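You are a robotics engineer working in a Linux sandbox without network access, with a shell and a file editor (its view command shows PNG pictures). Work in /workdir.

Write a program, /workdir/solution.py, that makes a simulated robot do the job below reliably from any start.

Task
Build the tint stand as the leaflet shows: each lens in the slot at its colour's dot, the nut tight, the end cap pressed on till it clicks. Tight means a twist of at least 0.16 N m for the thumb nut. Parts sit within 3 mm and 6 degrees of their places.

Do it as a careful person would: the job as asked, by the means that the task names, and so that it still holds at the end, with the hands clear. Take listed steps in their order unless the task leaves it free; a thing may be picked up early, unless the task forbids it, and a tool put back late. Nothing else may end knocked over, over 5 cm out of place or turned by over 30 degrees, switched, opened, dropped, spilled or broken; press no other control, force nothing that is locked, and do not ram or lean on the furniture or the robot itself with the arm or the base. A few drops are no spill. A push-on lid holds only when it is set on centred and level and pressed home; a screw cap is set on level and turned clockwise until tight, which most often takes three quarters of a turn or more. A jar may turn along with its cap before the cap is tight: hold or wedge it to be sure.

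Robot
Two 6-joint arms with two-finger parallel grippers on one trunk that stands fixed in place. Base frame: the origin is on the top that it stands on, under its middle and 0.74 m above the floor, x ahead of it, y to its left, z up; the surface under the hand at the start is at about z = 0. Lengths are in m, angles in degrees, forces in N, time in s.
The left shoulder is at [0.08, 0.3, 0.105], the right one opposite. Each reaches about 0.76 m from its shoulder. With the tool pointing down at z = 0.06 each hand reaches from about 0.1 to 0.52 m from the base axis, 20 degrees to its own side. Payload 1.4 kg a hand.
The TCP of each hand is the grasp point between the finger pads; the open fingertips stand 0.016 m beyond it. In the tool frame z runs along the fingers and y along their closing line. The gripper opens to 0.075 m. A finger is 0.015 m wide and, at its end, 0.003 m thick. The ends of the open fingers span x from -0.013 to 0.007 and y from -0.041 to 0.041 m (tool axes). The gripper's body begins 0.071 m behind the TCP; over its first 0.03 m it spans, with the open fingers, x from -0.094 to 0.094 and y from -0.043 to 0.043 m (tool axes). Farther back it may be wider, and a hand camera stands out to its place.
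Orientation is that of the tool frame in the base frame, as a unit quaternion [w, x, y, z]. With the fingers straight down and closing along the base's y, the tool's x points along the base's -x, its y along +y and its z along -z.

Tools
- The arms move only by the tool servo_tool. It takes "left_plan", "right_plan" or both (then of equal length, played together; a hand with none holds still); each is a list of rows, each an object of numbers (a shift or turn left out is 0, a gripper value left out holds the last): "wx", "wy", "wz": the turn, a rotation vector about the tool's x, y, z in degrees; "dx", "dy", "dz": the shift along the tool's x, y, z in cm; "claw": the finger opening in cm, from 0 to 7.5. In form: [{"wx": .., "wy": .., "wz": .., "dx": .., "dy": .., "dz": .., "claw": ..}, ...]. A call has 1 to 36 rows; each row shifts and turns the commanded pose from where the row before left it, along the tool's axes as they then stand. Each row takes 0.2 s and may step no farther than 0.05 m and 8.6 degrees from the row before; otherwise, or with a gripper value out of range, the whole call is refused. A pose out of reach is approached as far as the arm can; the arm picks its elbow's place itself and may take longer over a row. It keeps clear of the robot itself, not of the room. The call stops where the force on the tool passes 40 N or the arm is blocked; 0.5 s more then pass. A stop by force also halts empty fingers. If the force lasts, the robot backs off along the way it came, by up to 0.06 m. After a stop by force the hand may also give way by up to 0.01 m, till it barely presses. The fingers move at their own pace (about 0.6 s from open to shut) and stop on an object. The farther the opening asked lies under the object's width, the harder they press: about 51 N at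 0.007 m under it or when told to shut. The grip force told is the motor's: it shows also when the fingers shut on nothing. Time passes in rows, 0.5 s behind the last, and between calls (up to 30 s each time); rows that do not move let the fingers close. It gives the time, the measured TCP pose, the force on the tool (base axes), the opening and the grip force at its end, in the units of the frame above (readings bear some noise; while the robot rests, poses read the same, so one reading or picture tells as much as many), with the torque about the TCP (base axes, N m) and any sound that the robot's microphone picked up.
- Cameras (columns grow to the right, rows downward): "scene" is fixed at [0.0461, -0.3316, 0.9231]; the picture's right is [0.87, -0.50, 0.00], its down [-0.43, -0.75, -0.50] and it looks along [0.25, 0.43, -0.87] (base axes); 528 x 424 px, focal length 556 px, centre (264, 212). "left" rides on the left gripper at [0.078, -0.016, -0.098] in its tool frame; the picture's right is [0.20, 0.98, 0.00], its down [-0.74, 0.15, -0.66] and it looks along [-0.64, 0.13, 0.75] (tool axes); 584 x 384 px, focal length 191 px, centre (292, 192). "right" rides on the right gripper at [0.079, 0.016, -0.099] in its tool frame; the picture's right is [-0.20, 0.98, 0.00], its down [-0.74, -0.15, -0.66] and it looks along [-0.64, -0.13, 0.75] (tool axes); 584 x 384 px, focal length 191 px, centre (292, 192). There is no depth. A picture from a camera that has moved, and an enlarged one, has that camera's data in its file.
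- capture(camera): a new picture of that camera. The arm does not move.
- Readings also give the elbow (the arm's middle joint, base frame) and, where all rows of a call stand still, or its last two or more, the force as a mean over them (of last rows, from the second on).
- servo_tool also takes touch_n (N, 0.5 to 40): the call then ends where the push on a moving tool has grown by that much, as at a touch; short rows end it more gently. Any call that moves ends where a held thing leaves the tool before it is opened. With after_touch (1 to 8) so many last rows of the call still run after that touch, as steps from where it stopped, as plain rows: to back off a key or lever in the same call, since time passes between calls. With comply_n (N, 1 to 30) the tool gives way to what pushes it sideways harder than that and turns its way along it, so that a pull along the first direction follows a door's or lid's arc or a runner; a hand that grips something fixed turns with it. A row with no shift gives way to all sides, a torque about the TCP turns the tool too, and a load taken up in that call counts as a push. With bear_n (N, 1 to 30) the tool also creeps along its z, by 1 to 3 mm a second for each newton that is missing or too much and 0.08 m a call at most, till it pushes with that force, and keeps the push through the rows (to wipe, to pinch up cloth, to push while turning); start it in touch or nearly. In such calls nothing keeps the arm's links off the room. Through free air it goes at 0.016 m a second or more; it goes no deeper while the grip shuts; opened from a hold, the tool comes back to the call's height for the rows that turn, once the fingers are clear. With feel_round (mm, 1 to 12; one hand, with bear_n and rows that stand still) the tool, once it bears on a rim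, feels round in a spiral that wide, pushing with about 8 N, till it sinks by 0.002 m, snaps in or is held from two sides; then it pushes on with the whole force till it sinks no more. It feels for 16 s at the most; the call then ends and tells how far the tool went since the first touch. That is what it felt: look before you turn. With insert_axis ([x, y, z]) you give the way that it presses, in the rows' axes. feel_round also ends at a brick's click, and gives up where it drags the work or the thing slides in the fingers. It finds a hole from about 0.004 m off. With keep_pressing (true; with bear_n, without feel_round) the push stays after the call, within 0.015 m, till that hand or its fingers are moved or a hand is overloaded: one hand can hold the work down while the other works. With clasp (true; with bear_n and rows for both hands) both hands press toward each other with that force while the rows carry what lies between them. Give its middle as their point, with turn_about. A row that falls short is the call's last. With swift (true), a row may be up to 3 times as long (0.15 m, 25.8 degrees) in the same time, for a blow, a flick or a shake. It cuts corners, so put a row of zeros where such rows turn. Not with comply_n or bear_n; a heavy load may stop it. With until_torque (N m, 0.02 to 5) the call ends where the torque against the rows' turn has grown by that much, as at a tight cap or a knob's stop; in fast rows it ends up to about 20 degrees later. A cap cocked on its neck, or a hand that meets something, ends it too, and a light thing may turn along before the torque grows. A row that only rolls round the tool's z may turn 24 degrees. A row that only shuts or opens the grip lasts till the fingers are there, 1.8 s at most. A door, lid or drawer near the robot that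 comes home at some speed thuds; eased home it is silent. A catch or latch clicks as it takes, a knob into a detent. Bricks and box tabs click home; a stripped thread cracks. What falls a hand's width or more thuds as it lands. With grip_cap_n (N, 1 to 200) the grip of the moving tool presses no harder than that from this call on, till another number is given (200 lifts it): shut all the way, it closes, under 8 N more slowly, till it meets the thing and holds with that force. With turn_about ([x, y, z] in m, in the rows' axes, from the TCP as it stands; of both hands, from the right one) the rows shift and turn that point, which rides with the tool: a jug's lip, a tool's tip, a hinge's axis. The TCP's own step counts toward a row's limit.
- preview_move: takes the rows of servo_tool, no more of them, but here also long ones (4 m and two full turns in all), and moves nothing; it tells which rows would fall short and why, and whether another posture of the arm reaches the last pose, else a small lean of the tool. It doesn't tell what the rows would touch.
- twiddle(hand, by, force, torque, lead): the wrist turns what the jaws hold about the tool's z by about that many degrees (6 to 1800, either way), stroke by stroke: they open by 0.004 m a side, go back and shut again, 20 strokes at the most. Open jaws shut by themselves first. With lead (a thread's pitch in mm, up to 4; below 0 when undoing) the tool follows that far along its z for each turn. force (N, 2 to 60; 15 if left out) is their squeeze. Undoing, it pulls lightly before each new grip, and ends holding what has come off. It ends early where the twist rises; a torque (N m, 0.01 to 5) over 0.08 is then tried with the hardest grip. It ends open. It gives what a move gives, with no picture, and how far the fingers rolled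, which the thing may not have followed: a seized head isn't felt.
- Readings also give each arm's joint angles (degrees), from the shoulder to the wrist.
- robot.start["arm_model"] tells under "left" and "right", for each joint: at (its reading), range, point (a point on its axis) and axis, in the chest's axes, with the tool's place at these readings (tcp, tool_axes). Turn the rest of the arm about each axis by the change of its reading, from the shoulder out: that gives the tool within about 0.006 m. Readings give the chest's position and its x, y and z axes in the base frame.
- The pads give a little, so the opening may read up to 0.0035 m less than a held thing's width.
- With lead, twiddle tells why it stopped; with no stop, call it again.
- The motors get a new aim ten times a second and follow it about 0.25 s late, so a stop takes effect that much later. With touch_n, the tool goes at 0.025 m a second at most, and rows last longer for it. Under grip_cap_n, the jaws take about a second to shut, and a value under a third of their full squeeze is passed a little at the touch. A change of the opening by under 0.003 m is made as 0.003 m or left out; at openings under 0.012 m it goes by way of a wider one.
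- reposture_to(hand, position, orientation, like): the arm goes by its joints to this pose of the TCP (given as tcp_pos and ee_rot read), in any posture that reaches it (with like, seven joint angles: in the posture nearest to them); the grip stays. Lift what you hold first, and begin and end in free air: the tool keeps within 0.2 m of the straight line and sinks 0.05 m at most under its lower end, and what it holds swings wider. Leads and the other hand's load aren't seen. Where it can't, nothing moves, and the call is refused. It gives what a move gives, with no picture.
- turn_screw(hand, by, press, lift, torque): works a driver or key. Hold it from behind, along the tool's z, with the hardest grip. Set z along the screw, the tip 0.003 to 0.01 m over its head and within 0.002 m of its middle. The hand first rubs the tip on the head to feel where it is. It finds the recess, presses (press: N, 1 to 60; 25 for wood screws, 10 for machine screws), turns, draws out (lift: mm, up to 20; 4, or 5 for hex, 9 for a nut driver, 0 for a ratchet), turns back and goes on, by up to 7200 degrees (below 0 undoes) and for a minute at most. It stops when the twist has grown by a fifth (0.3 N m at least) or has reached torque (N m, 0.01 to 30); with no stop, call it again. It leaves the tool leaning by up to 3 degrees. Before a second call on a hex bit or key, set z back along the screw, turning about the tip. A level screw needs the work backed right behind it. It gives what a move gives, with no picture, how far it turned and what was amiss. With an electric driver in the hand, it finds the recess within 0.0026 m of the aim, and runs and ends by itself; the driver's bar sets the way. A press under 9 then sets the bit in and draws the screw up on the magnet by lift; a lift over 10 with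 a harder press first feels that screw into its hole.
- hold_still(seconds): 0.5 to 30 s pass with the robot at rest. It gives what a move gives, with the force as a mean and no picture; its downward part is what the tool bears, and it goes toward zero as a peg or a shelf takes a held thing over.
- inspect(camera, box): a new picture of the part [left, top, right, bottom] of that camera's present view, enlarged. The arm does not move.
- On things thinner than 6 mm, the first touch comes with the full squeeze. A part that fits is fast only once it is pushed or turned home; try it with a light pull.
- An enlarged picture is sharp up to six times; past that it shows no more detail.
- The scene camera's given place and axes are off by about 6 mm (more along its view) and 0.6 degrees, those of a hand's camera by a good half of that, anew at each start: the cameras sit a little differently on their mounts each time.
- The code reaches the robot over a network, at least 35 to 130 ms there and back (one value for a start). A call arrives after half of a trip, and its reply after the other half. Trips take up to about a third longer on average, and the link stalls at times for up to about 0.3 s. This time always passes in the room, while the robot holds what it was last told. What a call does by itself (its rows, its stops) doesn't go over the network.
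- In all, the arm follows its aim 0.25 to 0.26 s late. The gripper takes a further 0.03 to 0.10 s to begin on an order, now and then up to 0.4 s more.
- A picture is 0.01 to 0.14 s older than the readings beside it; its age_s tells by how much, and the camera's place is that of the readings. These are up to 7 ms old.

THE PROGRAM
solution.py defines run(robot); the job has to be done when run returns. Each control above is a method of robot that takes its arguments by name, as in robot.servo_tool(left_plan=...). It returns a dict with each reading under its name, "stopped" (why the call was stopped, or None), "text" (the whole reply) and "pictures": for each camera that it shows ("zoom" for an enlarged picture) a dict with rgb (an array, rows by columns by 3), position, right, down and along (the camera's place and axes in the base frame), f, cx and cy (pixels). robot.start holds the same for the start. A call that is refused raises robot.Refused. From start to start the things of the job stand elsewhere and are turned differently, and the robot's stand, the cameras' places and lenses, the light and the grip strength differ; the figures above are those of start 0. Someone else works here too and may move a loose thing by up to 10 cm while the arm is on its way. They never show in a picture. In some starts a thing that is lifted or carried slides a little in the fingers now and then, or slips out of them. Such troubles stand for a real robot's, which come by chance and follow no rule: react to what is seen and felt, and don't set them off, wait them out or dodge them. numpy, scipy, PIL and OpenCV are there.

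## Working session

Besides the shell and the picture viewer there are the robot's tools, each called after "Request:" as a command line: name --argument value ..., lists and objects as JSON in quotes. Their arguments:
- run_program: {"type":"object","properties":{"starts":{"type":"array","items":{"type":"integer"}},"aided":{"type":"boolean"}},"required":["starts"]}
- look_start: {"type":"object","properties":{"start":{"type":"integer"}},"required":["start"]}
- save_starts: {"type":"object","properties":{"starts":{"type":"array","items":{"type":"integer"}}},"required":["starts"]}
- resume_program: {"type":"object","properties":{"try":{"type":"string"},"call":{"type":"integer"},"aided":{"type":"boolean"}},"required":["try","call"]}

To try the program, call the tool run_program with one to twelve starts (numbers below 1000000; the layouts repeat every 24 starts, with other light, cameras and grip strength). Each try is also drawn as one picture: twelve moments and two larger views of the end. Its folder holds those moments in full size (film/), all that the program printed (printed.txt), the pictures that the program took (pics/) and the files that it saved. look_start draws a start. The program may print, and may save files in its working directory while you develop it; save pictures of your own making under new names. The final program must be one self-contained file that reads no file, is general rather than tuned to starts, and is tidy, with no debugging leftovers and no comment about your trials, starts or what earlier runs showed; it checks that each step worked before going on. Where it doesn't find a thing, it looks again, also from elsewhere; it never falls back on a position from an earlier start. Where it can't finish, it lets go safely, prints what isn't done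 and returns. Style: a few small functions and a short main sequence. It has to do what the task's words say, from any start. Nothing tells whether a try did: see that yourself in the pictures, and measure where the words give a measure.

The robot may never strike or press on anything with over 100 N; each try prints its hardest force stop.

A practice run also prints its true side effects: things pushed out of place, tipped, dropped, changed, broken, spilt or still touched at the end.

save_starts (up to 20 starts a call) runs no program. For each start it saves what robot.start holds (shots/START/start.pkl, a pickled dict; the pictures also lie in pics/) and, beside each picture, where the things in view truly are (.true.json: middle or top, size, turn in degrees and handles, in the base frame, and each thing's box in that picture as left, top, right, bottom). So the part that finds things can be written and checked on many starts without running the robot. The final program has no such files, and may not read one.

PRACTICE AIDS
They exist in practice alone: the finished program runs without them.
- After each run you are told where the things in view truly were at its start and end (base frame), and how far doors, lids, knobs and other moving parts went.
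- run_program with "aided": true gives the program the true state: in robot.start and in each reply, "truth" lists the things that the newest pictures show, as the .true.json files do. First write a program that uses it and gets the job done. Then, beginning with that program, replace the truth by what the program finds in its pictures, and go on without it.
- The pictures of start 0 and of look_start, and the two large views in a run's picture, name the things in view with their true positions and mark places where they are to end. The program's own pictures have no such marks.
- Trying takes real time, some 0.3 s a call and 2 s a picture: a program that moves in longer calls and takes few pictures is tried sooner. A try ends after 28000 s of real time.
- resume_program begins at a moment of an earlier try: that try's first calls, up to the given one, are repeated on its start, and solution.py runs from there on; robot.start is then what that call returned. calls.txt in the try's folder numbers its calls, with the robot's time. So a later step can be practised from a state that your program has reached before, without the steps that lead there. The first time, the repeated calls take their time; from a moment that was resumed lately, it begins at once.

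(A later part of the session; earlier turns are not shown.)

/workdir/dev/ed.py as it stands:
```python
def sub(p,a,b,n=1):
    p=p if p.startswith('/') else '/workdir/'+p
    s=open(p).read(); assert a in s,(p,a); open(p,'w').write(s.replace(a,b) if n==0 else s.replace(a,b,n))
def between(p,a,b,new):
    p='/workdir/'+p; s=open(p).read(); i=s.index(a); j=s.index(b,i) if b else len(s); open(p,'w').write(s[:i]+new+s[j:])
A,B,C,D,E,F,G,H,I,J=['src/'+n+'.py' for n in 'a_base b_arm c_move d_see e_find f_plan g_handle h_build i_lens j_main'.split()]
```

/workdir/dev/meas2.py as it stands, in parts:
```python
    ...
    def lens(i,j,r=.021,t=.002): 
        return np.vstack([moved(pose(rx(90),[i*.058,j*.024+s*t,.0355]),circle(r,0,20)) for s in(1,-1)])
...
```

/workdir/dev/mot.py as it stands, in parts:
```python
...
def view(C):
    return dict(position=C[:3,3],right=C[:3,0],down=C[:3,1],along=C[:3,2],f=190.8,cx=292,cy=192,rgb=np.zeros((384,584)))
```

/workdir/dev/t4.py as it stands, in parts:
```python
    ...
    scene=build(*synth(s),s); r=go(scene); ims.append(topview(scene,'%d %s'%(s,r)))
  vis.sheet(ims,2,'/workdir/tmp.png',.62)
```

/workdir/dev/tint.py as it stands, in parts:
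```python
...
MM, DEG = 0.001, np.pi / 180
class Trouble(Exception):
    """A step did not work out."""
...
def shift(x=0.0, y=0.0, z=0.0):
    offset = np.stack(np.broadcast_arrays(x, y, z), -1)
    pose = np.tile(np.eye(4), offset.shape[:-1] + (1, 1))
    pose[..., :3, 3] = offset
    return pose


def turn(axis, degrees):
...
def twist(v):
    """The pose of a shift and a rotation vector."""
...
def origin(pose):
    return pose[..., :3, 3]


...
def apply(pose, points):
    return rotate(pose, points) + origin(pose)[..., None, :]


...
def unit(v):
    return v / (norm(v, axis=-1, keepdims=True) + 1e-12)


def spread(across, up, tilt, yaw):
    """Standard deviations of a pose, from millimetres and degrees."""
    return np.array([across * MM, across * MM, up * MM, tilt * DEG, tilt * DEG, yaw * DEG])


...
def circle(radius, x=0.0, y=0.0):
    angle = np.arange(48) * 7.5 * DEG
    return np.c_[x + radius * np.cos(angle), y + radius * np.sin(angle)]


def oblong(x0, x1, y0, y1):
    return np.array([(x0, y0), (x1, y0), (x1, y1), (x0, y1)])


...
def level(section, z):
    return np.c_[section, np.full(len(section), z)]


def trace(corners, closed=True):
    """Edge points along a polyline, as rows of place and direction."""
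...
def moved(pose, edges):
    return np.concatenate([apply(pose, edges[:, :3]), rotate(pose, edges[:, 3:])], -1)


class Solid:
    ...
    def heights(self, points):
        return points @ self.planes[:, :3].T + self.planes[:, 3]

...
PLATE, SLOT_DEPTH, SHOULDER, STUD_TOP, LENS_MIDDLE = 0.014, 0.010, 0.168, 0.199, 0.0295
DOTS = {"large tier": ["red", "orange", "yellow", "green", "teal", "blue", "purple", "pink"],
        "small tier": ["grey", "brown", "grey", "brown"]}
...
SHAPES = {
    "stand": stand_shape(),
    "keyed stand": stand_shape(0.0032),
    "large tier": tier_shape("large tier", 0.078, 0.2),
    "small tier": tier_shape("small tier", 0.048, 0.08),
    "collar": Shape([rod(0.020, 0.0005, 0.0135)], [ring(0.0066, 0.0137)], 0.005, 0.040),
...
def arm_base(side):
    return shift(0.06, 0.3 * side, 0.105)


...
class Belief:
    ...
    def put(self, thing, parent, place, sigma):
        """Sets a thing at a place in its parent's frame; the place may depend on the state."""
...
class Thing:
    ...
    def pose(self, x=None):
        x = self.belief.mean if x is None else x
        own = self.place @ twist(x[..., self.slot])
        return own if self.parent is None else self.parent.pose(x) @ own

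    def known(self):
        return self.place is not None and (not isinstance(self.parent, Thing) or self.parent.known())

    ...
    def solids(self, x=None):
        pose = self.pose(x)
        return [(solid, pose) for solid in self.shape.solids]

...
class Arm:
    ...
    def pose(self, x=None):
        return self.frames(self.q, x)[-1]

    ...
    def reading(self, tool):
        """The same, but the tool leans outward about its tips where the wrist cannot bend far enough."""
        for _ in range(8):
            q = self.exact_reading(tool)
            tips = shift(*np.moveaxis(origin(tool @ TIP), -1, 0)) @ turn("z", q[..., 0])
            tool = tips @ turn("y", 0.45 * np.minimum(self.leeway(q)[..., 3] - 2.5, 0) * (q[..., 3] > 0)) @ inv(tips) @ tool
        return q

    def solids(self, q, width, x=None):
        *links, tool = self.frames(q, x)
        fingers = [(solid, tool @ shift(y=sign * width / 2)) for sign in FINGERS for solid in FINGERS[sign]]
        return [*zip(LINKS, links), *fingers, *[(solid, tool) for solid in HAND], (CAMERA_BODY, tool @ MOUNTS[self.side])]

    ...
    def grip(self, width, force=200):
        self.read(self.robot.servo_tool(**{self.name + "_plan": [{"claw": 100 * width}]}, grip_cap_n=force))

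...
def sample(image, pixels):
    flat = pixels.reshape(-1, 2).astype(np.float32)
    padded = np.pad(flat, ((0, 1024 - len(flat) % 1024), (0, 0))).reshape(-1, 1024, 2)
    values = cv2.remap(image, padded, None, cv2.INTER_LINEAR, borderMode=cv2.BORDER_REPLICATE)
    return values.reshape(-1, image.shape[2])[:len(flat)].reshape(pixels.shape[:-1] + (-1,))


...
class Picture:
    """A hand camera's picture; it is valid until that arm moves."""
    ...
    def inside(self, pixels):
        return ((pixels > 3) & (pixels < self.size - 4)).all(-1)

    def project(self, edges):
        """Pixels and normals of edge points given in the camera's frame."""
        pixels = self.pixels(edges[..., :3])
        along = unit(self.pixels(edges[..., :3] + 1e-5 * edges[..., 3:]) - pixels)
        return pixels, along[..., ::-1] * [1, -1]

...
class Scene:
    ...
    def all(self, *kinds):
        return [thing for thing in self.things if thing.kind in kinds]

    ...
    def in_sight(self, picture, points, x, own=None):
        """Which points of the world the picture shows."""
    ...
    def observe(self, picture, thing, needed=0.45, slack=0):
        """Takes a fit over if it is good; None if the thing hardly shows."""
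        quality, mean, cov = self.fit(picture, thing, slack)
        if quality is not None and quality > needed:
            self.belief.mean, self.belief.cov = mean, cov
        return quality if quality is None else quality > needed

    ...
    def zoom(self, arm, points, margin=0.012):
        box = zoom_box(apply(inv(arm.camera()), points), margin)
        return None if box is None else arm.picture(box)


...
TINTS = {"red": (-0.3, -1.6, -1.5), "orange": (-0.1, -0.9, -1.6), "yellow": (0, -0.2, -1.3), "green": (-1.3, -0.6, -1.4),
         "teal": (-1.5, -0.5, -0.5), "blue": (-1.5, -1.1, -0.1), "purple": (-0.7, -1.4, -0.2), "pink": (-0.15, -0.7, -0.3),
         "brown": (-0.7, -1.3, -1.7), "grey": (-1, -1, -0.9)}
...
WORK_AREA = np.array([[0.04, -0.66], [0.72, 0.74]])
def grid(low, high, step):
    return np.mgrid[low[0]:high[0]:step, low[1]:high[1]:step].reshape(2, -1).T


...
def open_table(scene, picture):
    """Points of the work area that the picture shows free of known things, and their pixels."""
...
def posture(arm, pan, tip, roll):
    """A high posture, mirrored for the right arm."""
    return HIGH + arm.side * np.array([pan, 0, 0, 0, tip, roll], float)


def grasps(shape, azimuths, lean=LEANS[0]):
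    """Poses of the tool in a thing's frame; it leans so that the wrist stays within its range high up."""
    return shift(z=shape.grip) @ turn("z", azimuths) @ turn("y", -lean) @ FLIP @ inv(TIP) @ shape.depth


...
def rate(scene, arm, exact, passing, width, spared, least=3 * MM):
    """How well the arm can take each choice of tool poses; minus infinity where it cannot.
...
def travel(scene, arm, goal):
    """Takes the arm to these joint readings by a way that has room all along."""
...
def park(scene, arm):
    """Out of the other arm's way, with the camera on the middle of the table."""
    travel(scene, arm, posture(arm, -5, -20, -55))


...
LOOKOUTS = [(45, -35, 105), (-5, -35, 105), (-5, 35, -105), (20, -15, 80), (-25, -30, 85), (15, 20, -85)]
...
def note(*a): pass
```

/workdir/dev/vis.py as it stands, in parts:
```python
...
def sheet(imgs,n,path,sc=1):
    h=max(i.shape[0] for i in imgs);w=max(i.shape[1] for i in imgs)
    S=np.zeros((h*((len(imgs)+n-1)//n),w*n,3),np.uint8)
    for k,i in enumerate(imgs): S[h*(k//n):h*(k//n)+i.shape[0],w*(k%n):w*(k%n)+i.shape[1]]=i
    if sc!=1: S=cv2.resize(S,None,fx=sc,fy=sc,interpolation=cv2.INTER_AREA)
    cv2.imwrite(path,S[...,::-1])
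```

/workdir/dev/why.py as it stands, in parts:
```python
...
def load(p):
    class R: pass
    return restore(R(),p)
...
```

Request:
run_program --starts '[1,3,5,10]' --aided true

```text
start 1: the program ran to its end; ended at 379 s after 270 calls; force stops 0; side effects: none; picture: runs/053_start1/film.png
truly, at the start (base frame, m): spindle base middle [0.35, -0.125, 0.1], turned 56.0 degrees; foot collar middle [0.366, 0.015, 0.007], turned -4.0 degrees; sample lens middle [0.468, -0.404, 0.031], turned -113.0 degrees; sample lens middle [0.44, 0.039, 0.031], turned -86.0 degrees; sample lens middle [0.446, -0.332, 0.031], turned -113.0 degrees; sample lens middle [0.484, 0.1, 0.031], turned -86.0 degrees; sample lens middle [0.512, -0.297, 0.031], turned -113.0 degrees; sample lens middle [0.432, 0.154, 0.031], turned -86.0 degrees; sample lens middle [0.423, -0.386, 0.031], turned -113.0 degrees; sample lens middle [0.48, 0.158, 0.031], turned -86.0 degrees; large tier middle [0.249, 0.206, 0.015], turned -17.0 degrees; sample lens middle [0.468, -0.279, 0.031], turned -113.0 degrees; sample lens middle [0.436, 0.096, 0.031], turned -86.0 degrees; sample lens middle [0.488, 0.042, 0.031], turned -86.0 degrees; sample lens middle [0.49, -0.351, 0.031], turned -113.0 degrees; small tier middle [0.18, -0.348, 0.015], turned 78.0 degrees
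truly, at the end (base frame, m): spindle base middle [0.35, -0.125, 0.1], turned 56.0 degrees; foot collar middle [0.366, 0.015, 0.007], turned -4.0 degrees; sample lens middle [0.492, -0.416, 0.012], turned -111.0 degrees; sample lens middle [0.441, 0.038, 0.031], turned -86.0 degrees; sample lens middle [0.446, -0.333, 0.031], turned -112.0 degrees; sample lens middle [0.483, 0.1, 0.031], turned -86.0 degrees; sample lens middle [0.513, -0.297, 0.031], turned -112.0 degrees; sample lens middle [0.429, 0.194, 0.022], turned 94.0 degrees; sample lens middle [0.491, -0.12, 0.002], turned -141.0 degrees; sample lens middle [0.481, 0.158, 0.031], turned -86.0 degrees; large tier middle [0.249, 0.206, 0.015], turned -17.0 degrees; sample lens middle [0.469, -0.279, 0.031], turned -112.0 degrees; sample lens middle [0.439, 0.101, 0.035], turned -86.0 degrees; sample lens middle [0.489, 0.042, 0.031], turned -86.0 degrees; sample lens middle [0.49, -0.031, 0.002], turned -97.0 degrees; small tier middle [0.18, -0.348, 0.015], turned 78.0 degrees
[([0.492, -0.416, 0.012], 115), ([0.491, -0.12, 0.002], 90), ([0.439, 0.101, 0.035], 15), ([0.49, -0.031, 0.002], 90)]

start 3: the program ran to its end; ended at 390 s after 253 calls; force stops 0; side effects: none; picture: runs/053_start3/film.png
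truly, at the start (base frame, m): spindle base middle [0.295, -0.071, 0.1], turned -3.0 degrees; foot collar middle [0.319, -0.29, 0.007], turned -61.0 degrees; sample lens middle [0.548, -0.361, 0.031], turned -77.0 degrees; sample lens middle [0.413, 0.236, 0.031], turned -91.0 degrees; sample lens middle [0.488, -0.316, 0.031], turned -77.0 degrees; sample lens middle [0.463, 0.293, 0.031], turned -91.0 degrees; sample lens middle [0.521, -0.248, 0.031], turned -77.0 degrees; sample lens middle [0.416, 0.352, 0.031], turned -91.0 degrees; sample lens middle [0.501, -0.372, 0.031], turned -77.0 degrees; sample lens middle [0.464, 0.351, 0.031], turned -91.0 degrees; large tier middle [0.259, 0.164, 0.015], turned -15.0 degrees; sample lens middle [0.474, -0.259, 0.031], turned -77.0 degrees; sample lens middle [0.415, 0.294, 0.031], turned -91.0 degrees; sample lens middle [0.461, 0.235, 0.031], turned -91.0 degrees; sample lens middle [0.534, -0.304, 0.031], turned -77.0 degrees; small tier middle [0.184, -0.31, 0.015], turned 13.0 degrees
truly, at the end (base frame, m): spindle base middle [0.295, -0.071, 0.1], turned -3.0 degrees; foot collar middle [0.319, -0.29, 0.007], turned -61.0 degrees; sample lens middle [0.553, -0.36, 0.031], turned -76.0 degrees; sample lens middle [0.414, 0.236, 0.031], turned -91.0 degrees; sample lens middle [0.49, -0.315, 0.031], turned -76.0 degrees; sample lens middle [0.463, 0.287, 0.036], turned -91.0 degrees; sample lens middle [0.466, -0.147, 0.005], turned -125.0 degrees; sample lens middle [0.43, 0.339, 0.018], turned -74.0 degrees; sample lens middle [0.494, -0.144, 0.002], turned 96.0 degrees; sample lens middle [0.464, 0.351, 0.031], turned -91.0 degrees; large tier middle [0.259, 0.164, 0.015], turned -15.0 degrees; sample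 lens middle [0.431, -0.233, 0.002], turned -179.0 degrees; sample lens middle [0.413, 0.294, 0.031], turned -91.0 degrees; sample lens middle [0.462, 0.235, 0.031], turned -91.0 degrees; sample lens middle [0.537, -0.304, 0.031], turned -76.0 degrees; small tier middle [0.184, -0.31, 0.015], turned 13.0 degrees
[([0.463, 0.287, 0.036], 16), ([0.466, -0.147, 0.005], 84), ([0.43, 0.339, 0.018], 90), ([0.494, -0.144, 0.002], 90), ([0.431, -0.233, 0.002], 90)]

start 5: the program ran to its end; ended at 361 s after 233 calls; force stops 0; side effects: none; picture: runs/053_start5/film.png
truly, at the start (base frame, m): spindle base middle [0.285, -0.073, 0.1], turned 59.0 degrees; foot collar middle [0.477, -0.02, 0.007], turned 127.0 degrees; sample lens middle [0.517, -0.425, 0.031], turned -58.0 degrees; sample lens middle [0.443, 0.093, 0.031], turned -89.0 degrees; sample lens middle [0.446, -0.402, 0.031], turned -58.0 degrees; sample lens middle [0.489, 0.152, 0.031], turned -89.0 degrees; sample lens middle [0.456, -0.327, 0.031], turned -58.0 degrees; sample lens middle [0.44, 0.209, 0.031], turned -89.0 degrees; sample lens middle [0.477, -0.451, 0.031], turned -58.0 degrees; sample lens middle [0.488, 0.21, 0.031], turned -89.0 degrees; large tier middle [0.28, 0.214, 0.015], turned -112.0 degrees; sample lens middle [0.415, -0.353, 0.031], turned -58.0 degrees; sample lens middle [0.441, 0.151, 0.031], turned -89.0 degrees; sample lens middle [0.491, 0.094, 0.031], turned -89.0 degrees; sample lens middle [0.487, -0.376, 0.031], turned -58.0 degrees; small tier middle [0.192, -0.251, 0.015], turned 53.0 degrees
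truly, at the end (base frame, m): spindle base middle [0.285, -0.073, 0.1], turned 59.0 degrees; foot collar middle [0.477, -0.02, 0.007], turned 127.0 degrees; sample lens middle [0.504, -0.1, 0.002], turned 175.0 degrees; sample lens middle [0.443, 0.093, 0.031], turned -89.0 degrees; sample lens middle [0.448, -0.401, 0.031], turned -58.0 degrees; sample lens middle [0.69, 0.289, 0.002], turned -56.0 degrees; sample lens middle [0.458, -0.327, 0.031], turned -58.0 degrees; sample lens middle [0.44, 0.209, 0.031], turned -89.0 degrees; sample lens middle [0.478, -0.451, 0.031], turned -58.0 degrees; sample lens middle [0.488, 0.21, 0.031], turned -89.0 degrees; large tier middle [0.28, 0.214, 0.015], turned -112.0 degrees; sample lens middle [0.445, 0.152, 0.018], turned -136.0 degrees; sample lens middle [0.491, 0.094, 0.031], turned -89.0 degrees; sample lens middle [0.488, -0.376, 0.031], turned -58.0 degrees; small tier middle [0.192, -0.251, 0.015], turned 53.0 degrees; tier spacer middle [0.229, -0.396, 0.014], turned 136.0 degrees
[([0.504, -0.1, 0.002], 90), ([0.69, 0.289, 0.002], 90), ([0.273, -0.27, 0.019], 64), ([0.445, 0.152, 0.018], 90)]

start 10: the program ran to its end; ended at 378 s after 241 calls; force stops 0; side effects: none; picture: runs/053_start10/film.png
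truly, at the start (base frame, m): spindle base middle [0.313, 0.17, 0.1], turned -77.0 degrees; foot collar middle [0.319, 0.042, 0.007], turned -128.0 degrees; sample lens middle [0.448, -0.183, 0.031], turned -93.0 degrees; sample lens middle [0.365, 0.336, 0.031], turned -92.0 degrees; sample lens middle [0.403, -0.123, 0.031], turned -93.0 degrees; sample lens middle [0.415, 0.393, 0.031], turned -92.0 degrees; sample lens middle [0.454, -0.067, 0.031], turned -93.0 degrees; sample lens middle [0.368, 0.452, 0.031], turned -92.0 degrees; sample lens middle [0.4, -0.181, 0.031], turned -93.0 degrees; sample lens middle [0.416, 0.451, 0.031], turned -92.0 degrees; large tier middle [0.142, 0.069, 0.015], turned 176.0 degrees; sample lens middle [0.406, -0.065, 0.031], turned -93.0 degrees; sample lens middle [0.367, 0.394, 0.031], turned -92.0 degrees; sample lens middle [0.413, 0.335, 0.031], turned -92.0 degrees; sample lens middle [0.451, -0.125, 0.031], turned -93.0 degrees; small tier middle [0.264, -0.104, 0.015], turned -137.0 degrees
truly, at the end (base frame, m): spindle base middle [0.313, 0.17, 0.1], turned -77.0 degrees; foot collar middle [0.319, 0.042, 0.007], turned -128.0 degrees; sample lens middle [0.458, -0.001, 0.002], turned -86.0 degrees; sample lens middle [0.365, 0.337, 0.031], turned -92.0 degrees; sample lens middle [0.485, -0.042, 0.02], turned -83.0 degrees; sample lens middle [0.415, 0.393, 0.031], turned -92.0 degrees; sample lens middle [0.511, -0.221, 0.019], turned -70.0 degrees; sample lens middle [0.359, 0.434, 0.018], turned -31.0 degrees; sample lens middle [0.401, -0.181, 0.031], turned -93.0 degrees; sample lens middle [0.447, 0.425, 0.011], turned -135.0 degrees; large tier middle [0.142, 0.069, 0.015], turned 176.0 degrees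; sample lens middle [0.405, -0.064, 0.031], turned -93.0 degrees; sample lens middle [0.367, 0.394, 0.031], turned -94.0 degrees; sample lens middle [0.413, 0.335, 0.031], turned -92.0 degrees; sample lens middle [0.452, -0.125, 0.031], turned -93.0 degrees; small tier middle [0.264, -0.104, 0.015], turned -137.0 degrees
[([0.458, -0.001, 0.002], 90), ([0.485, -0.042, 0.02], 39), ([0.511, -0.221, 0.019], 64), ([0.359, 0.434, 0.018], 90), ([0.447, 0.425, 0.011], 106)]
```

```bash
cd /workdir; python3 - <<'EOF'
import sys,pickle; sys.path.insert(0,'dev')
import vis,cv2,numpy as np
from tint import *
ims=[]
for s in (1,3,5,10):
    out=pickle.load(open('runs/053_start%d/drops.pkl'%s,'rb'))
    for i in range(len(out[0][3])):
        t=out[0][3][i][0]; k=(1 if t['centre'][1]>0 else 4)
        z=[zz for tt,zz in out[k][3] if tt['centre']==t['centre']]
        if not z: continue
        for p in z[0]:
            im=np.zeros((384,584,3),np.uint8) if p is None else cv2.resize(p['rgb'],(584,384))
            ims.append(cv2.putText(im.copy(),'%d %s %d'%(s,t['centre'],t['tilt']),(5,30),0,.8,(255,0,0),2))
vis.sheet(ims,6,'/workdir/tmp.png',.55)
EOF
```

```text
(no output)
```

View /workdir/tmp.png

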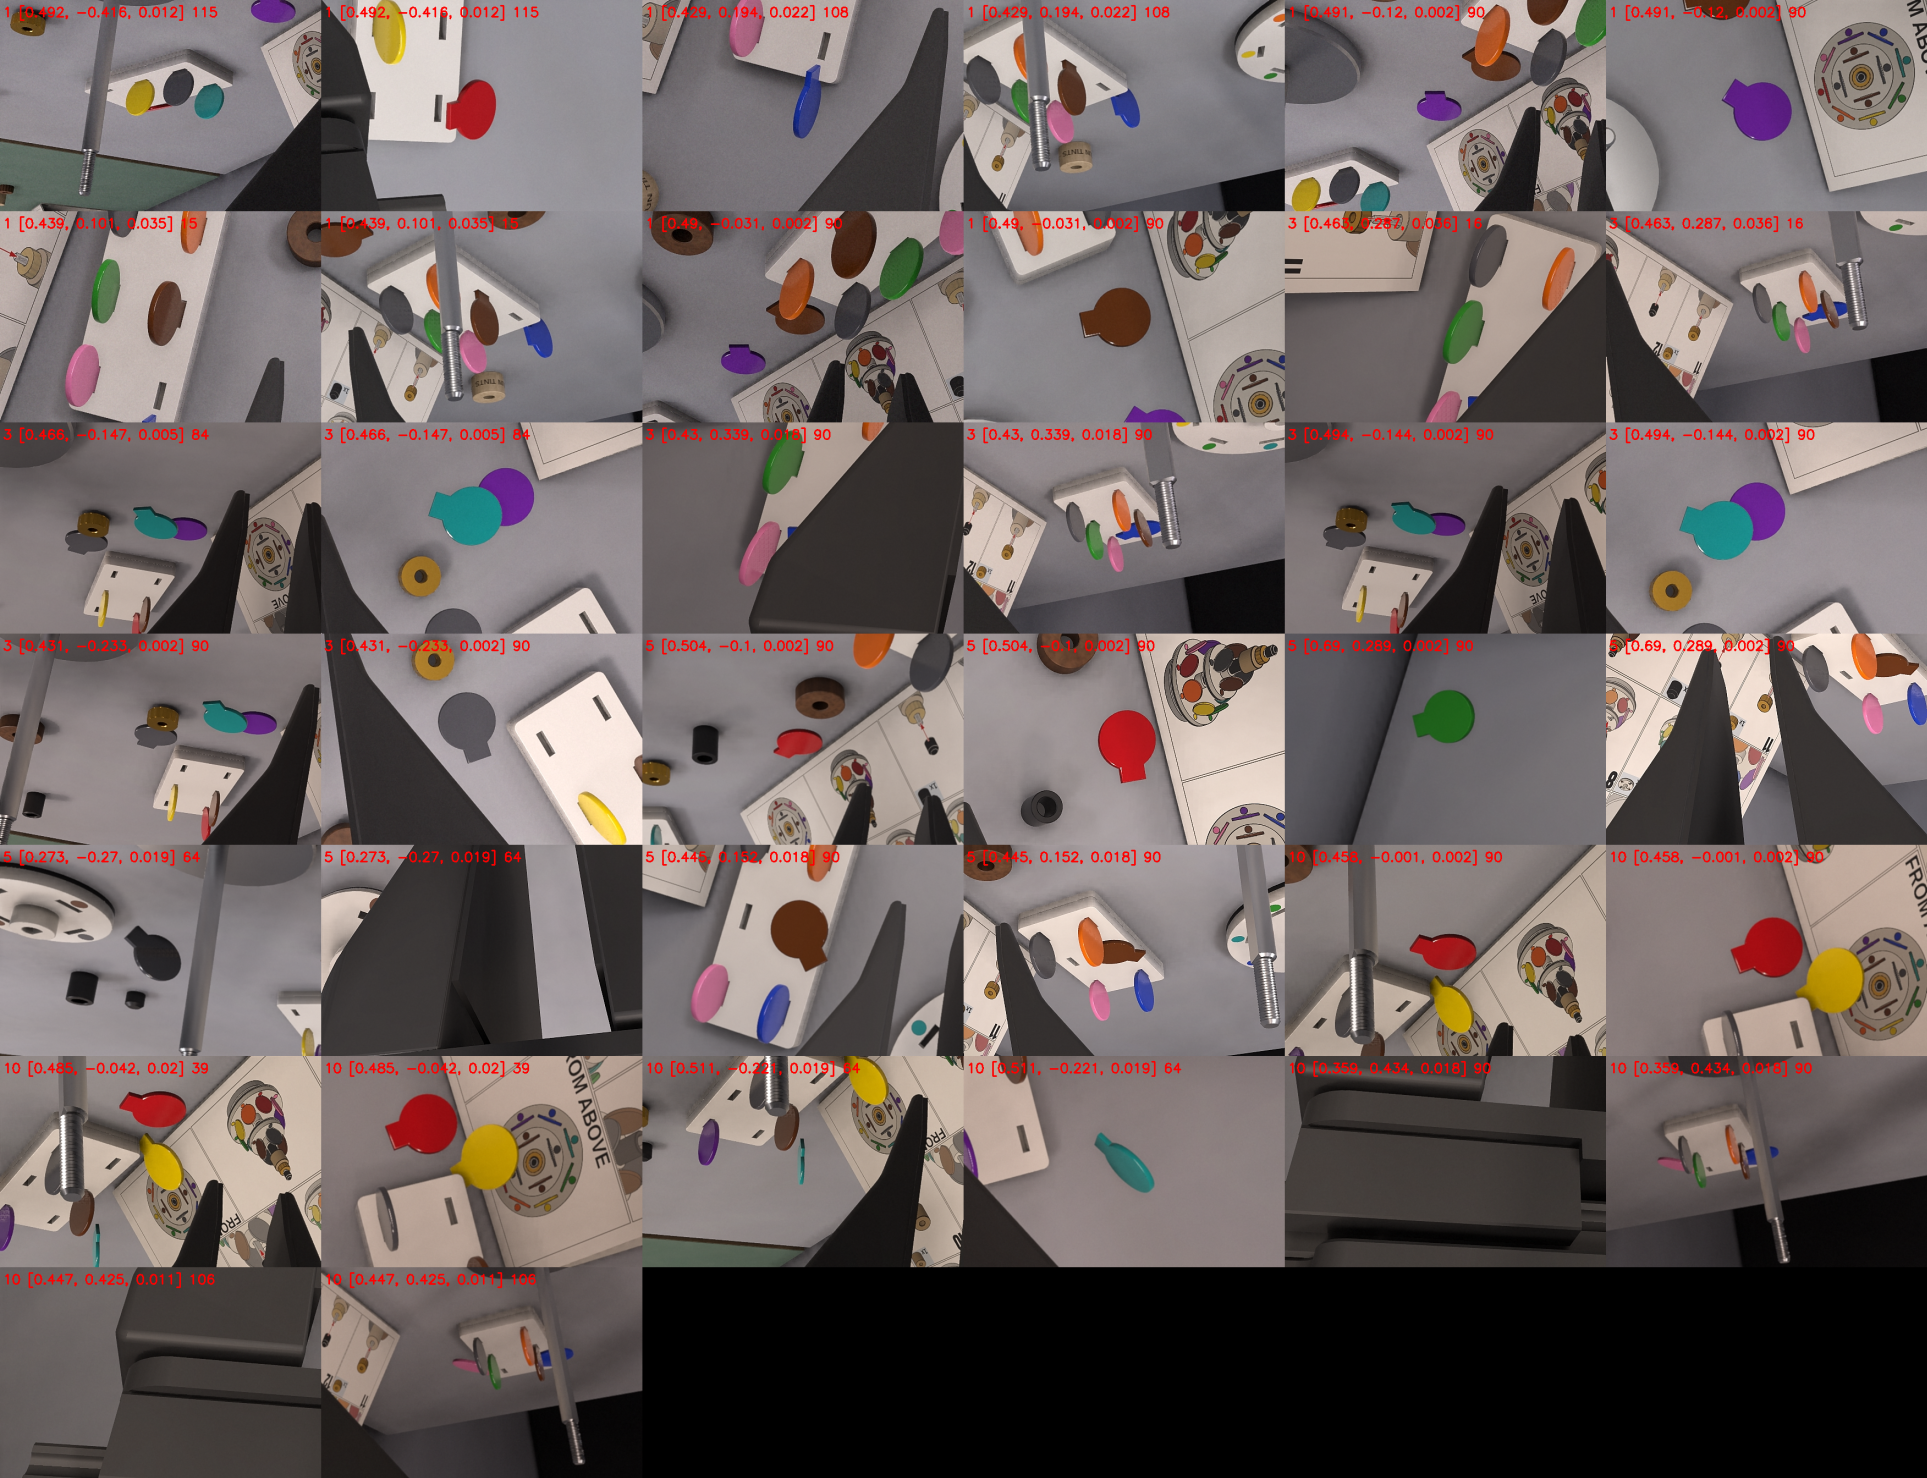

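```bash
cd /workdir; cat > dev/t6.py <<'EOF'
import sys,pickle; sys.path.insert(0,'/workdir/dev')
from tint import *
np.set_printoptions(precision=2,suppress=True,linewidth=200)
import collections
R=collections.defaultdict(list)
for s in (1,3,5,10):
    out=pickle.load(open('/workdir/runs/053_start%d/drops.pkl'%s,'rb'))
    for name,sc,wide,zs in out:
        scene=pickle.loads(sc); arm=scene.arms[name=='right']; p=Picture(arm,wide)
        pts,px=open_table(scene,p); ground=np.median(sample(p.tones,px),axis=0)
        rk=[p.tone(apply(r.pose(),level(grid((-0.07, -0.008), (0.07, 0.009), 0.008), PLATE)))-ground for r in scene.all('rack') if scene.in_sight(p,apply(r.pose(),[[0,0,.016]]),scene.belief.mean).all()]
        R['white']+=rk
        lost=[l for l in scene.all('lens') if not l.known()]
        for t,z in zs:
            c=np.array([t['centre']])+[-.005,.002,0]
            if scene.in_sight(p,c+[0,0,.003],scene.belief.mean).all():
                tone=p.tone(c)-ground
                l=max(lost,key=lambda l:unit(tone-.45)@unit(np.array(TINTS[l.colour])))
                R[l.colour].append(tone)
for k,v in R.items():
    v=np.array(v); print(k,len(v),np.median(v,0),v.std(0),TINTS.get(k), (v-np.median(v,0)).mean(1).round(2))
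EOF
python3 dev/t6.py
```

```text
white 20 [0.39 0.36 0.3 ] [0.08 0.08 0.08] None [ 0.14  0.   -0.11  0.02 -0.06  0.02  0.11 -0.01  0.03  0.1  -0.04 -0.11 -0.   -0.08  0.18  0.11 -0.07  0.02 -0.05 -0.08]
blue 7 [-0.83 -0.7   0.13] [0.36 0.16 0.11] (-1.5, -1.1, -0.1) [ 0.26 -0.06  0.11 -0.02 -0.12 -0.18 -0.19]
purple 8 [-0.34 -1.1   0.  ] [0.11 0.19 0.09] (-0.7, -1.4, -0.2) [ 0.2   0.   -0.12 -0.02  0.15 -0.01 -0.02 -0.03]
brown 12 [-0.39 -0.87 -1.47] [0.13 0.26 0.46] (-0.7, -1.3, -1.7) [ 0.76  0.16  0.28 -0.01  0.47 -0.2   0.26 -0.09  0.02 -0.04 -0.18 -0.13]
red 12 [ 0.17 -1.52 -1.38] [0.11 0.43 0.42] (-0.3, -1.6, -1.5) [-0.05  0.01 -0.05  0.18  0.06 -0.09 -0.04  0.3   1.04  0.04 -0.13 -0.03]
green 4 [-0.68 -0.09 -0.75] [0.26 0.09 0.27] (-1.3, -0.6, -1.4) [ 0.21  0.19 -0.21 -0.18]
teal 6 [-1.38 -0.02 -0.05] [0.23 0.12 0.11] (-1.5, -0.5, -0.5) [ 0.12 -0.02 -0.02 -0.03 -0.02  0.04]
grey 6 [-0.48 -0.46 -0.45] [0.28 0.3  0.27] (-1, -1, -0.9) [ 0.08 -0.06 -0.06  0.13 -0.55  0.37]
yellow 4 [ 0.33  0.2  -1.89] [0.1 0.1 0.5] (0, -0.2, -1.3) [ 0.46 -0.13  0.04 -0.06]
```

```bash
cd /workdir; cat > src/i_fallen.py <<'EOF'


# ---------------------------------------------------------------- a lens that has fallen

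WHITE, CENTRE = 0.37, shift(z=LENS_MIDDLE)
OUTLINE = moved(turn("x", 90), trace(level(np.r_[np.roll(circle(0.021), -40, 0)[:41], oblong(-0.009, 0.009, -LENS_MIDDLE, -0.019)[[3, 0, 1, 2]]], 0)))


def round_about(angles):
    """Turns of a lens in its own plane."""
    return CENTRE @ turn("y", angles) @ inv(CENTRE)


def any_grasps(shape):
    """Grasps from all sides, on the faces of a lens or across its rim."""
    if shape is SHAPES["lens"]:
        turns, poses = round_about(np.arange(0, 360, 15)), shift(z=0.003) @ grasps(shape, np.array([0, 180]), 14)
    else:
        turns = round_about(np.r_[-45:46:15, 135:226:15])
        poses = np.array([CENTRE @ turn("x", side) @ grasps(shape, 90, lean) for side in (90, -90) for lean in (-20, 0, 20, 35)])
    return (turns[:, None] @ poses).reshape(-1, 4, 4)


def likeness(picture, lens, table):
    """How much each pixel's colour is like that of a lens, from 0 to 1, given the table's colour."""
    tints, wanted = picture.tones - table - WHITE, np.array(TINTS[lens.colour])
    strength = np.log(norm(tints, axis=2) / norm(wanted) + 1e-3)
    return np.exp((unit(tints) @ unit(wanted) - 1) / 0.02 - (strength / 0.45) ** 2).astype(np.float32)


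def surfaces(scene):
    """Points just above the table, the racks and the tiers."""
    points = level(grid(*WORK_AREA, 0.005), 0.005)
    for thing in scene.all("rack") + scene.all(*DOTS):
        over = thing.shape.solids[0].heights(level(apply(inv(thing.pose()), points)[:, :2], 0.005)).max(1) < 0
        points[over, 2] = origin(thing.pose())[2] + PLATE + 0.005
    return points


def colour_votes(scene, picture, lens, points):
    """How much of the lens's colour a picture shows at each point, where no known thing accounts for it."""
    arm = picture.arm
    arm.table = np.median(sample(picture.tones, open_table(scene, picture)[1]), axis=0)
    patches = cv2.GaussianBlur(likeness(picture, lens, arm.table), (0, 0), 1.5)[..., None]
    votes = sample(patches, picture.pixels(apply(inv(arm.camera()), points)))[:, 0]
    votes[votes < 0.3] = 0
    votes[votes > 0] *= scene.in_sight(picture, points[votes > 0], scene.belief.mean)
    return votes


def colour_spots(scene, lens):
    """The few spots, likeliest first, where pictures from high up show the colour of a lens."""
    points, votes = surfaces(scene), 0
    for arm in scene.arms:
        arm.grip(0.013)
        for lookout in LOOKOUTS[:3] + LOOKOUTS[4:]:
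            travel(scene, arm, posture(arm, *lookout + scene.random.normal(0, 2 * scene.troubles, 3)))
            votes = votes + colour_votes(scene, arm.picture(), lens, points)
        park(scene, arm)
    best = np.argsort(-votes)[:1500]
    points, votes = points[best], votes[best]
    distances = norm(points[:, None] - points, axis=2)
    density = np.exp(-(distances / 0.02) ** 2) @ votes
    for _ in range(3):
        note("spot", points[density.argmax()], density.max())
        yield points[density.argmax()]
        density[distances[density.argmax()] < 0.06] = 0


def outline_contrast(view, centres, reach):
    """How well the outline of a lens at these poses of its centre parts its colour from the rest of a view."""
    picture, camera, like = view
    pixels, normals = picture.project(moved(inv(camera) @ centres, OUTLINE))
    reach = reach * picture.f / norm(origin(centres[0]) - origin(camera))
    like = cv2.GaussianBlur(like, (0, 0), reach / 2)[..., None]
    return abs(((sample(like, pixels + reach * normals) - sample(like, pixels - reach * normals))[..., 0] * picture.inside(pixels)).mean(1))


def search_lens(scene, views, spot):
    """The pose of a lens near a spot that suits some views best."""
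    best = shift(*spot + [0, 0, 0.008])[None]
    others = np.array([origin(thing.pose() @ CENTRE) for thing in scene.all("lens") if thing.known()])
    for scale in np.geomspace(1, 0.03, 14):
        draws = np.repeat(best, 4000 // len(best), 0) @ twist(scene.random.normal(0, scale * spread(14, 14, 60, 60), (4000, 6)))
        draws[::3] = draws[::3] @ turn("y", scene.random.uniform(0, 360, len(draws[::3])))
        draws = np.r_[best, draws]
        score = sum(outline_contrast(view, draws, (2 + 6 * scale) * MM) for view in views)
        score -= norm(origin(draws)[:, None] - others, axis=2).min(1) < 0.012
        best = draws[np.argsort(100 * np.maximum(-apply(draws, OUTLINE[:, :3])[..., 2].min(1), 0) * (1 - scale) - score)[:40]]
    note("searched", score.max() / len(views), origin(best[0]))
    return best[0] @ inv(CENTRE)


def examine(scene, lens, spot):
    """Looks closely at a spot from several sides; tells whether the lens lies there."""
    arm, views = nearest_arm(scene, spot), []
    arm.grip(0.075)
    x, y, _ = spot - origin(arm_base(arm.side))
    for aside in -70, 70, 0:
        azimuths = np.arctan2(y, x) / DEG + aside + np.arange(-45, 46, 15)
        tools = np.vstack([shift(*spot) @ grasps(SHAPES["lens"], azimuths, lean) @ shift(z=-0.05) for lean in (0, 15, 30, 45)])
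        scores = rate(scene, arm, [tools], [], 0.075, []) - np.tile(abs(azimuths - azimuths[3]), 4) / 60
        if scores.max() > -np.inf:
            travel(scene, arm, arm.reading(tools[scores.argmax()]))
            picture = scene.zoom(arm, spot[None], 0.06)
            views.append((picture, arm.camera(), likeness(picture, lens, arm.table)))
    if views:
        scene.belief.put(lens, None, search_lens(scene, views, spot), spread(1.5, 1.5, 3, 3))
        if not scene.observe(picture, lens, 0.55):
            lens.place = None
    park(scene, arm)
    return lens.known()


def find_lens(scene, lens):
    if not any(examine(scene, lens, spot) for spot in colour_spots(scene, lens)):
        raise Trouble(f"cannot find the {lens}")
EOF
mv src/i_lens.py src/j_lens.py; mv src/j_main.py src/k_main.py; sed -i "s/A,B,C,D,E,F,G,H,I,J=.*/A,B,C,D,E,F,G,H,I,J,K=['src\/'+n+'.py' for n in 'a_base b_arm c_move d_see e_find f_plan g_handle h_build i_fallen j_lens k_main'.split()]/" dev/ed.py; python3 dev/build.py
cat > dev/t7.py <<'EOF'
import sys,pickle,time; sys.path.insert(0,'/workdir/dev')
import tint,vis
from tint import *
np.set_printoptions(precision=3,suppress=True,linewidth=200)
N=[]; tint.note=lambda *a:N.append(a)
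ims=[]
for s in (1,3,5,10):
    out=pickle.load(open('/workdir/runs/053_start%d/drops.pkl'%s,'rb'))
    V={}; tables={}; Z={}
    for name,sc,wide,zs in out:
        scene=pickle.loads(sc); arm=scene.arms[name=='right']; p=Picture(arm,wide); pts=surfaces(scene)
        for i,l in enumerate(scene.all('lens')):
            if not l.known(): V[i]=V.get(i,0)+colour_votes(scene,p,l,pts)
        for t,z in zs:
            d=z[name=='right']
            if d is not None and scene.in_sight(Picture(arm,d),np.array([t['centre']])+[-.005,.002,.003],scene.belief.mean).all():
                Z.setdefault(tuple(t['centre']),[]).append((Picture(arm,d),arm.camera(),arm.table,t))
    for i,votes in V.items():
        l=scene.all('lens')[i]
        best=np.argsort(-votes)[:1500]; P,v=pts[best],votes[best]; D=norm(P[:,None]-P,axis=2); den=np.exp(-(D/.02)**2)@v; sp=[]
        for _ in range(3): sp.append((P[den.argmax()],den.max())); den[D[den.argmax()]<.06]=0
        print(s,l,[(a[:2].round(2).tolist(),round(b)) for a,b in sp])
        for spot,_ in sp[:2]:
          c=min(Z,key=lambda c:norm(np.array(c)-spot))
          if norm(np.array(c)-spot)<.04:
            zz=sorted(Z[c],key=lambda z:norm(origin(z[1])-spot))[:3]
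            views=[(p,cam,likeness(p,l,tb)) for p,cam,tb,t in zz]; t0=time.time()
            pose=search_lens(scene,views,spot); cen=apply(pose,[[0,0,.025]])[0]
            print('     views',len(views),'score %.2f'%N[-1][1],'err',(cen-c)*1000,'tilt %.0f/%d'%(np.arccos(pose[2,2])/DEG,zz[0][3]['tilt']),'%.1fs'%(time.time()-t0))
            p,cam,lk=views[0]; im=p.rgb.copy()
            for a in p.pixels(apply(inv(cam)@pose@CENTRE,OUTLINE[:,:3])).round().astype(int): cv2.circle(im,tuple(a.tolist()),2,(0,255,255),-1)
            ims.append(cv2.resize(im,(584,384))); break
vis.sheet(ims,5,'/workdir/tmp.png',.6)
EOF
python3 dev/t7.py
```

```text
1 green lens [([0.49, 0.1], 6), ([0.06, 0.1], 0), ([0.06, 0.17], 0)]
1 brown lens [([0.48, -0.04], 102), ([0.44, 0.1], 12), ([0.38, 0.0], 1)]
     views 3 score 0.54 err [-8.814 -1.499  8.756] tilt 93/90 2.3s
1 blue lens [([0.04, -0.66], 0), ([0.04, -0.66], 0), ([0.04, -0.66], 0)]
1 red lens [([0.49, -0.42], 59), ([0.06, -0.42], 0), ([0.06, -0.48], 0)]
     views 3 score 0.73 err [-6.632 -4.946 -4.068] tilt 110/115 2.1s
1 brown lens [([0.48, -0.04], 102), ([0.44, 0.1], 12), ([0.38, 0.0], 1)]
     views 3 score 0.54 err [-8.593 -1.414  8.47 ] tilt 93/90 2.1s
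1 purple lens [([0.48, -0.12], 75), ([0.06, -0.15], 0), ([0.06, -0.08], 0)]
     views 3 score 0.45 err [-6.453 -6.142 -0.048] tilt 90/90 2.1s
3 green lens [([0.46, 0.3], 6), ([0.72, 0.58], 0), ([0.06, 0.3], 0)]
     views 2 score 0.30 err [-10.676   9.343  -9.885] tilt 17/16 1.4s
3 blue lens [([0.42, 0.35], 25), ([0.06, 0.35], 0), ([0.06, 0.29], 0)]
     views 1 score 0.82 err [-12.596   8.494  -5.762] tilt 91/90 0.7s
3 red lens [([0.57, -0.35], 41), ([0.06, -0.34], 0), ([0.06, -0.4], 0)]
3 teal lens [([0.46, -0.14], 68), ([0.06, -0.16], 0), ([0.06, -0.1], 0)]
     views 3 score 0.41 err [-14.281  12.523  17.402] tilt 87/84 1.9s
3 purple lens [([0.5, -0.14], 49), ([0.06, -0.15], 0), ([0.06, -0.2], 0)]
     views 3 score 0.31 err [-3.645 14.357 12.143] tilt 109/90 1.8s
3 grey lens [([0.66, 0.7], 139), ([0.66, 0.64], 137), ([0.6, 0.72], 127)]
5 green lens [([0.7, 0.28], 74), ([0.32, 0.14], 0), ([0.06, 0.14], 0)]
     views 3 score 0.38 err [  7.91  -10.148  -0.949] tilt 92/90 1.9s
5 brown lens [([0.45, 0.15], 95), ([0.5, -0.38], 5), ([0.42, -0.2], 2)]
     views 3 score 0.53 err [  7.041 -10.293  -7.655] tilt 89/90 1.8s
5 red lens [([0.5, -0.1], 97), ([0.22, 0.24], 0), ([0.06, 0.24], 0)]
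     views 3 score 0.53 err [ -0.068 -12.511   2.709] tilt 89/90 1.8s
5 orange lens [([0.22, 0.18], 0), ([0.06, 0.18], 0), ([0.06, 0.24], 0)]
5 teal lens [([0.35, 0.17], 0), ([0.06, 0.17], 0), ([0.06, 0.24], 0)]
5 grey lens [([0.66, 0.57], 136), ([0.64, 0.7], 135), ([0.58, 0.69], 122)]
10 red lens [([0.46, -0.01], 84), ([0.06, -0.01], 0), ([0.06, -0.07], 0)]
     views 3 score 0.47 err [-1.608 -2.632  8.478] tilt 91/90 2.3s
10 teal lens [([0.52, -0.23], 19), ([0.06, -0.21], 0), ([0.06, -0.15], 0)]
     views 2 score 0.48 err [-1.781 -2.684 -0.076] tilt 64/64 1.5s
10 yellow lens [([0.48, -0.04], 9), ([0.06, -0.04], 0), ([0.06, 0.02], 0)]
     views 3 score 0.11 err [ 0.298 -6.132 12.847] tilt 90/39 2.2s
10 grey lens [([0.68, -0.62], 123), ([0.68, 0.72], 108), ([0.7, -0.31], 104)]
10 pink lens [([0.47, 0.42], 1), ([0.72, 0.58], 0), ([0.72, 0.64], 0)]
     views 1 score 0.03 err [ 6.335 11.113 14.757] tilt 125/106 1.4s
10 blue lens [([0.36, 0.43], 34), ([0.06, 0.43], 0), ([0.06, 0.37], 0)]
     views 2 score 0.55 err [  7.224   3.864 -16.834] tilt 90/90 2.3s
```

View /workdir/tmp.png

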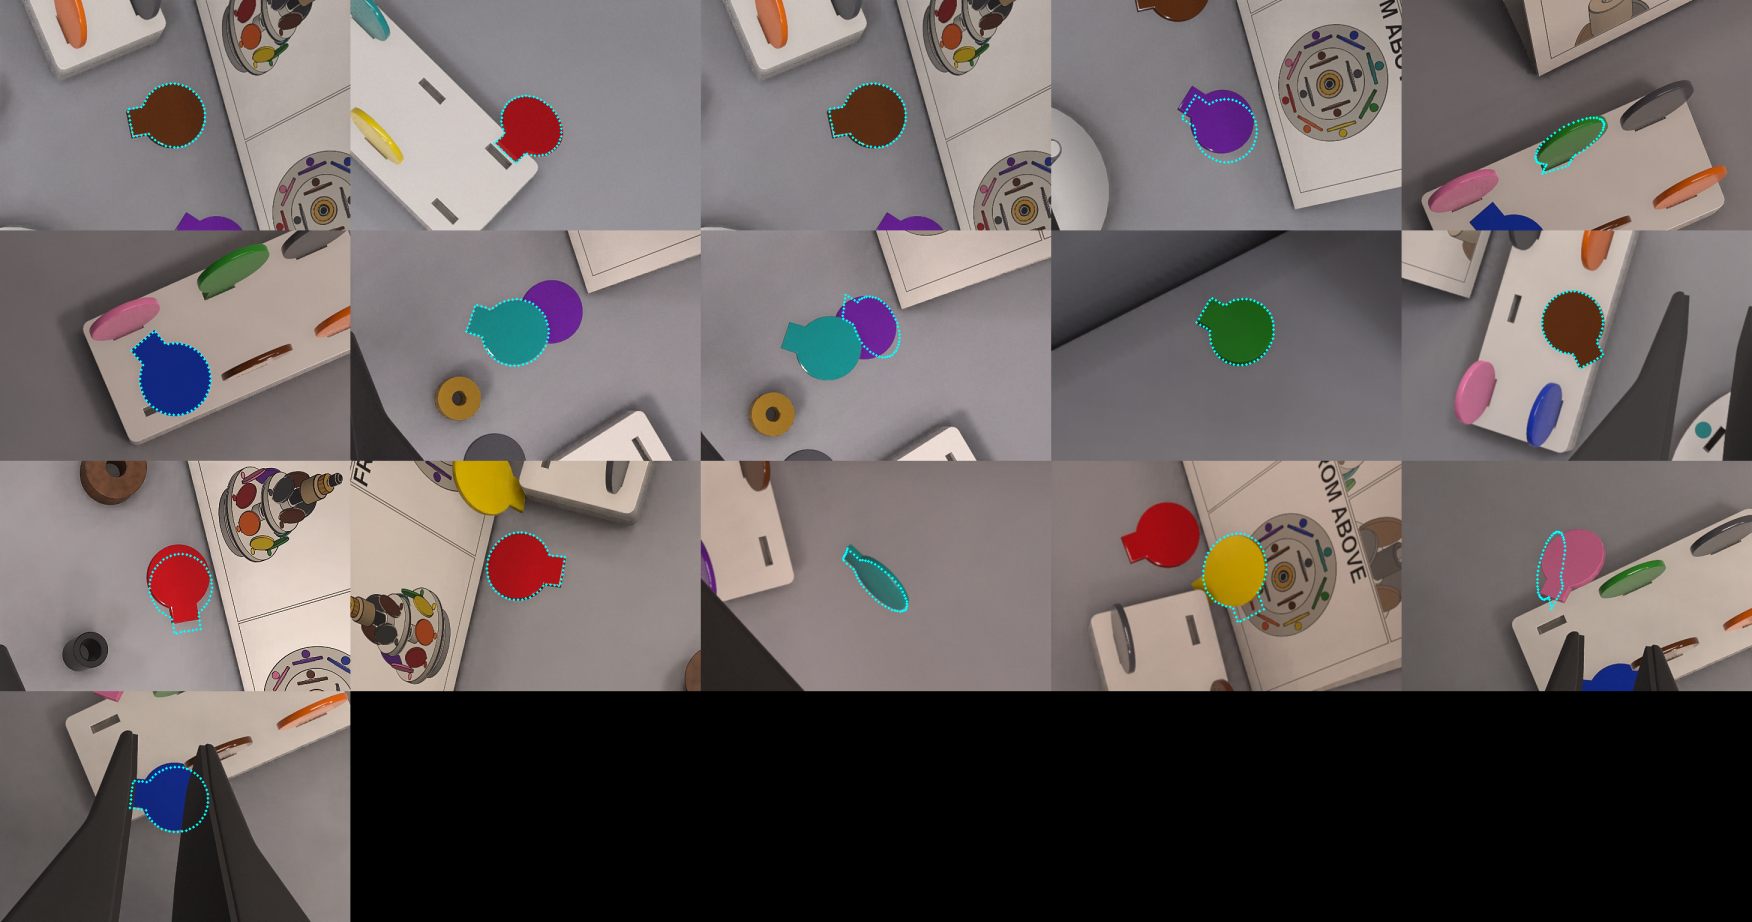

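```bash
cd /workdir; cat > dev/t8.py <<'EOF'
import sys,pickle; sys.path.insert(0,'/workdir/dev')
from tint import *
np.set_printoptions(precision=2,suppress=True,linewidth=200)
import collections
R=collections.defaultdict(list)
for s in (1,3,5,10):
    out=pickle.load(open('/workdir/runs/053_start%d/drops.pkl'%s,'rb'))
    for name,sc,wide,zs in out:
        scene=pickle.loads(sc); arm=scene.arms[name=='right']; p=Picture(arm,wide)
        ground=np.median(sample(p.tones,open_table(scene,p)[1]),axis=0)
        for t,z in zs:
            d=z[name=='right']
            if d is None: continue
            q=Picture(arm,d)
            # all strongly tinted pixels, assigned to nearest colour
            T=(q.tones[::4,::4]-ground-WHITE).reshape(-1,3); flat=(np.hypot(*np.gradient(q.tones.mean(2)))[::4,::4].ravel()<.01)
            T=T[flat&(T.std(1)>.2)]
            C=[c for c in TINTS if c!='grey']; k=(unit(T)@unit(np.array([TINTS[c] for c in C])).T).argmax(1)
            for i,c in enumerate(C):
                if (k==i).sum()>40: R[c].append(np.median(T[k==i],0))
for k,v in R.items():
    v=np.array(v); m=np.median(v,0); print(k,len(v),m,TINTS[k],'1-cos',np.percentile(1-unit(v)@unit(m),[50,90]).round(4)*100,'log ratio',np.percentile(np.log(norm(v,axis=1)/norm(m)),[5,25,75,95]))
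EOF
python3 dev/t8.py
```

```text
blue 12 [-1.35 -0.96 -0.16] (-1.5, -1.1, -0.1) 1-cos [0.46 1.47] log ratio [-0.58 -0.39  0.19  0.24]
purple 16 [-0.6  -1.5  -0.28] (-0.7, -1.4, -0.2) 1-cos [0.14 0.83] log ratio [-0.23 -0.13  0.06  0.14]
brown 33 [-0.67 -1.07 -1.71] (-0.7, -1.3, -1.7) 1-cos [0.25 1.06] log ratio [-0.48 -0.1   0.07  0.17]
yellow 16 [ 0.04 -0.11 -1.68] (0, -0.2, -1.3) 1-cos [ 1.22 15.43] log ratio [-1.43 -0.99  0.41  0.5 ]
orange 26 [-0.12 -0.53 -1.06] (-0.1, -0.9, -1.6) 1-cos [1.06 3.09] log ratio [-0.72 -0.49  0.32  0.45]
red 15 [-0.15 -1.88 -1.72] (-0.3, -1.6, -1.5) 1-cos [0.01 0.8 ] log ratio [-0.23 -0.05  0.03  0.07]
pink 4 [ 0.09 -0.5  -0.23] (-0.15, -0.7, -0.3) 1-cos [0.75 3.21] log ratio [-0.12 -0.07  0.09  0.19]
green 7 [-0.77 -0.36 -0.87] (-1.3, -0.6, -1.4) 1-cos [0.41 0.66] log ratio [-0.37 -0.18  0.53  0.64]
teal 13 [-1.8  -0.39 -0.42] (-1.5, -0.5, -0.5) 1-cos [0.08 1.28] log ratio [-0.28 -0.16  0.02  0.07]
```

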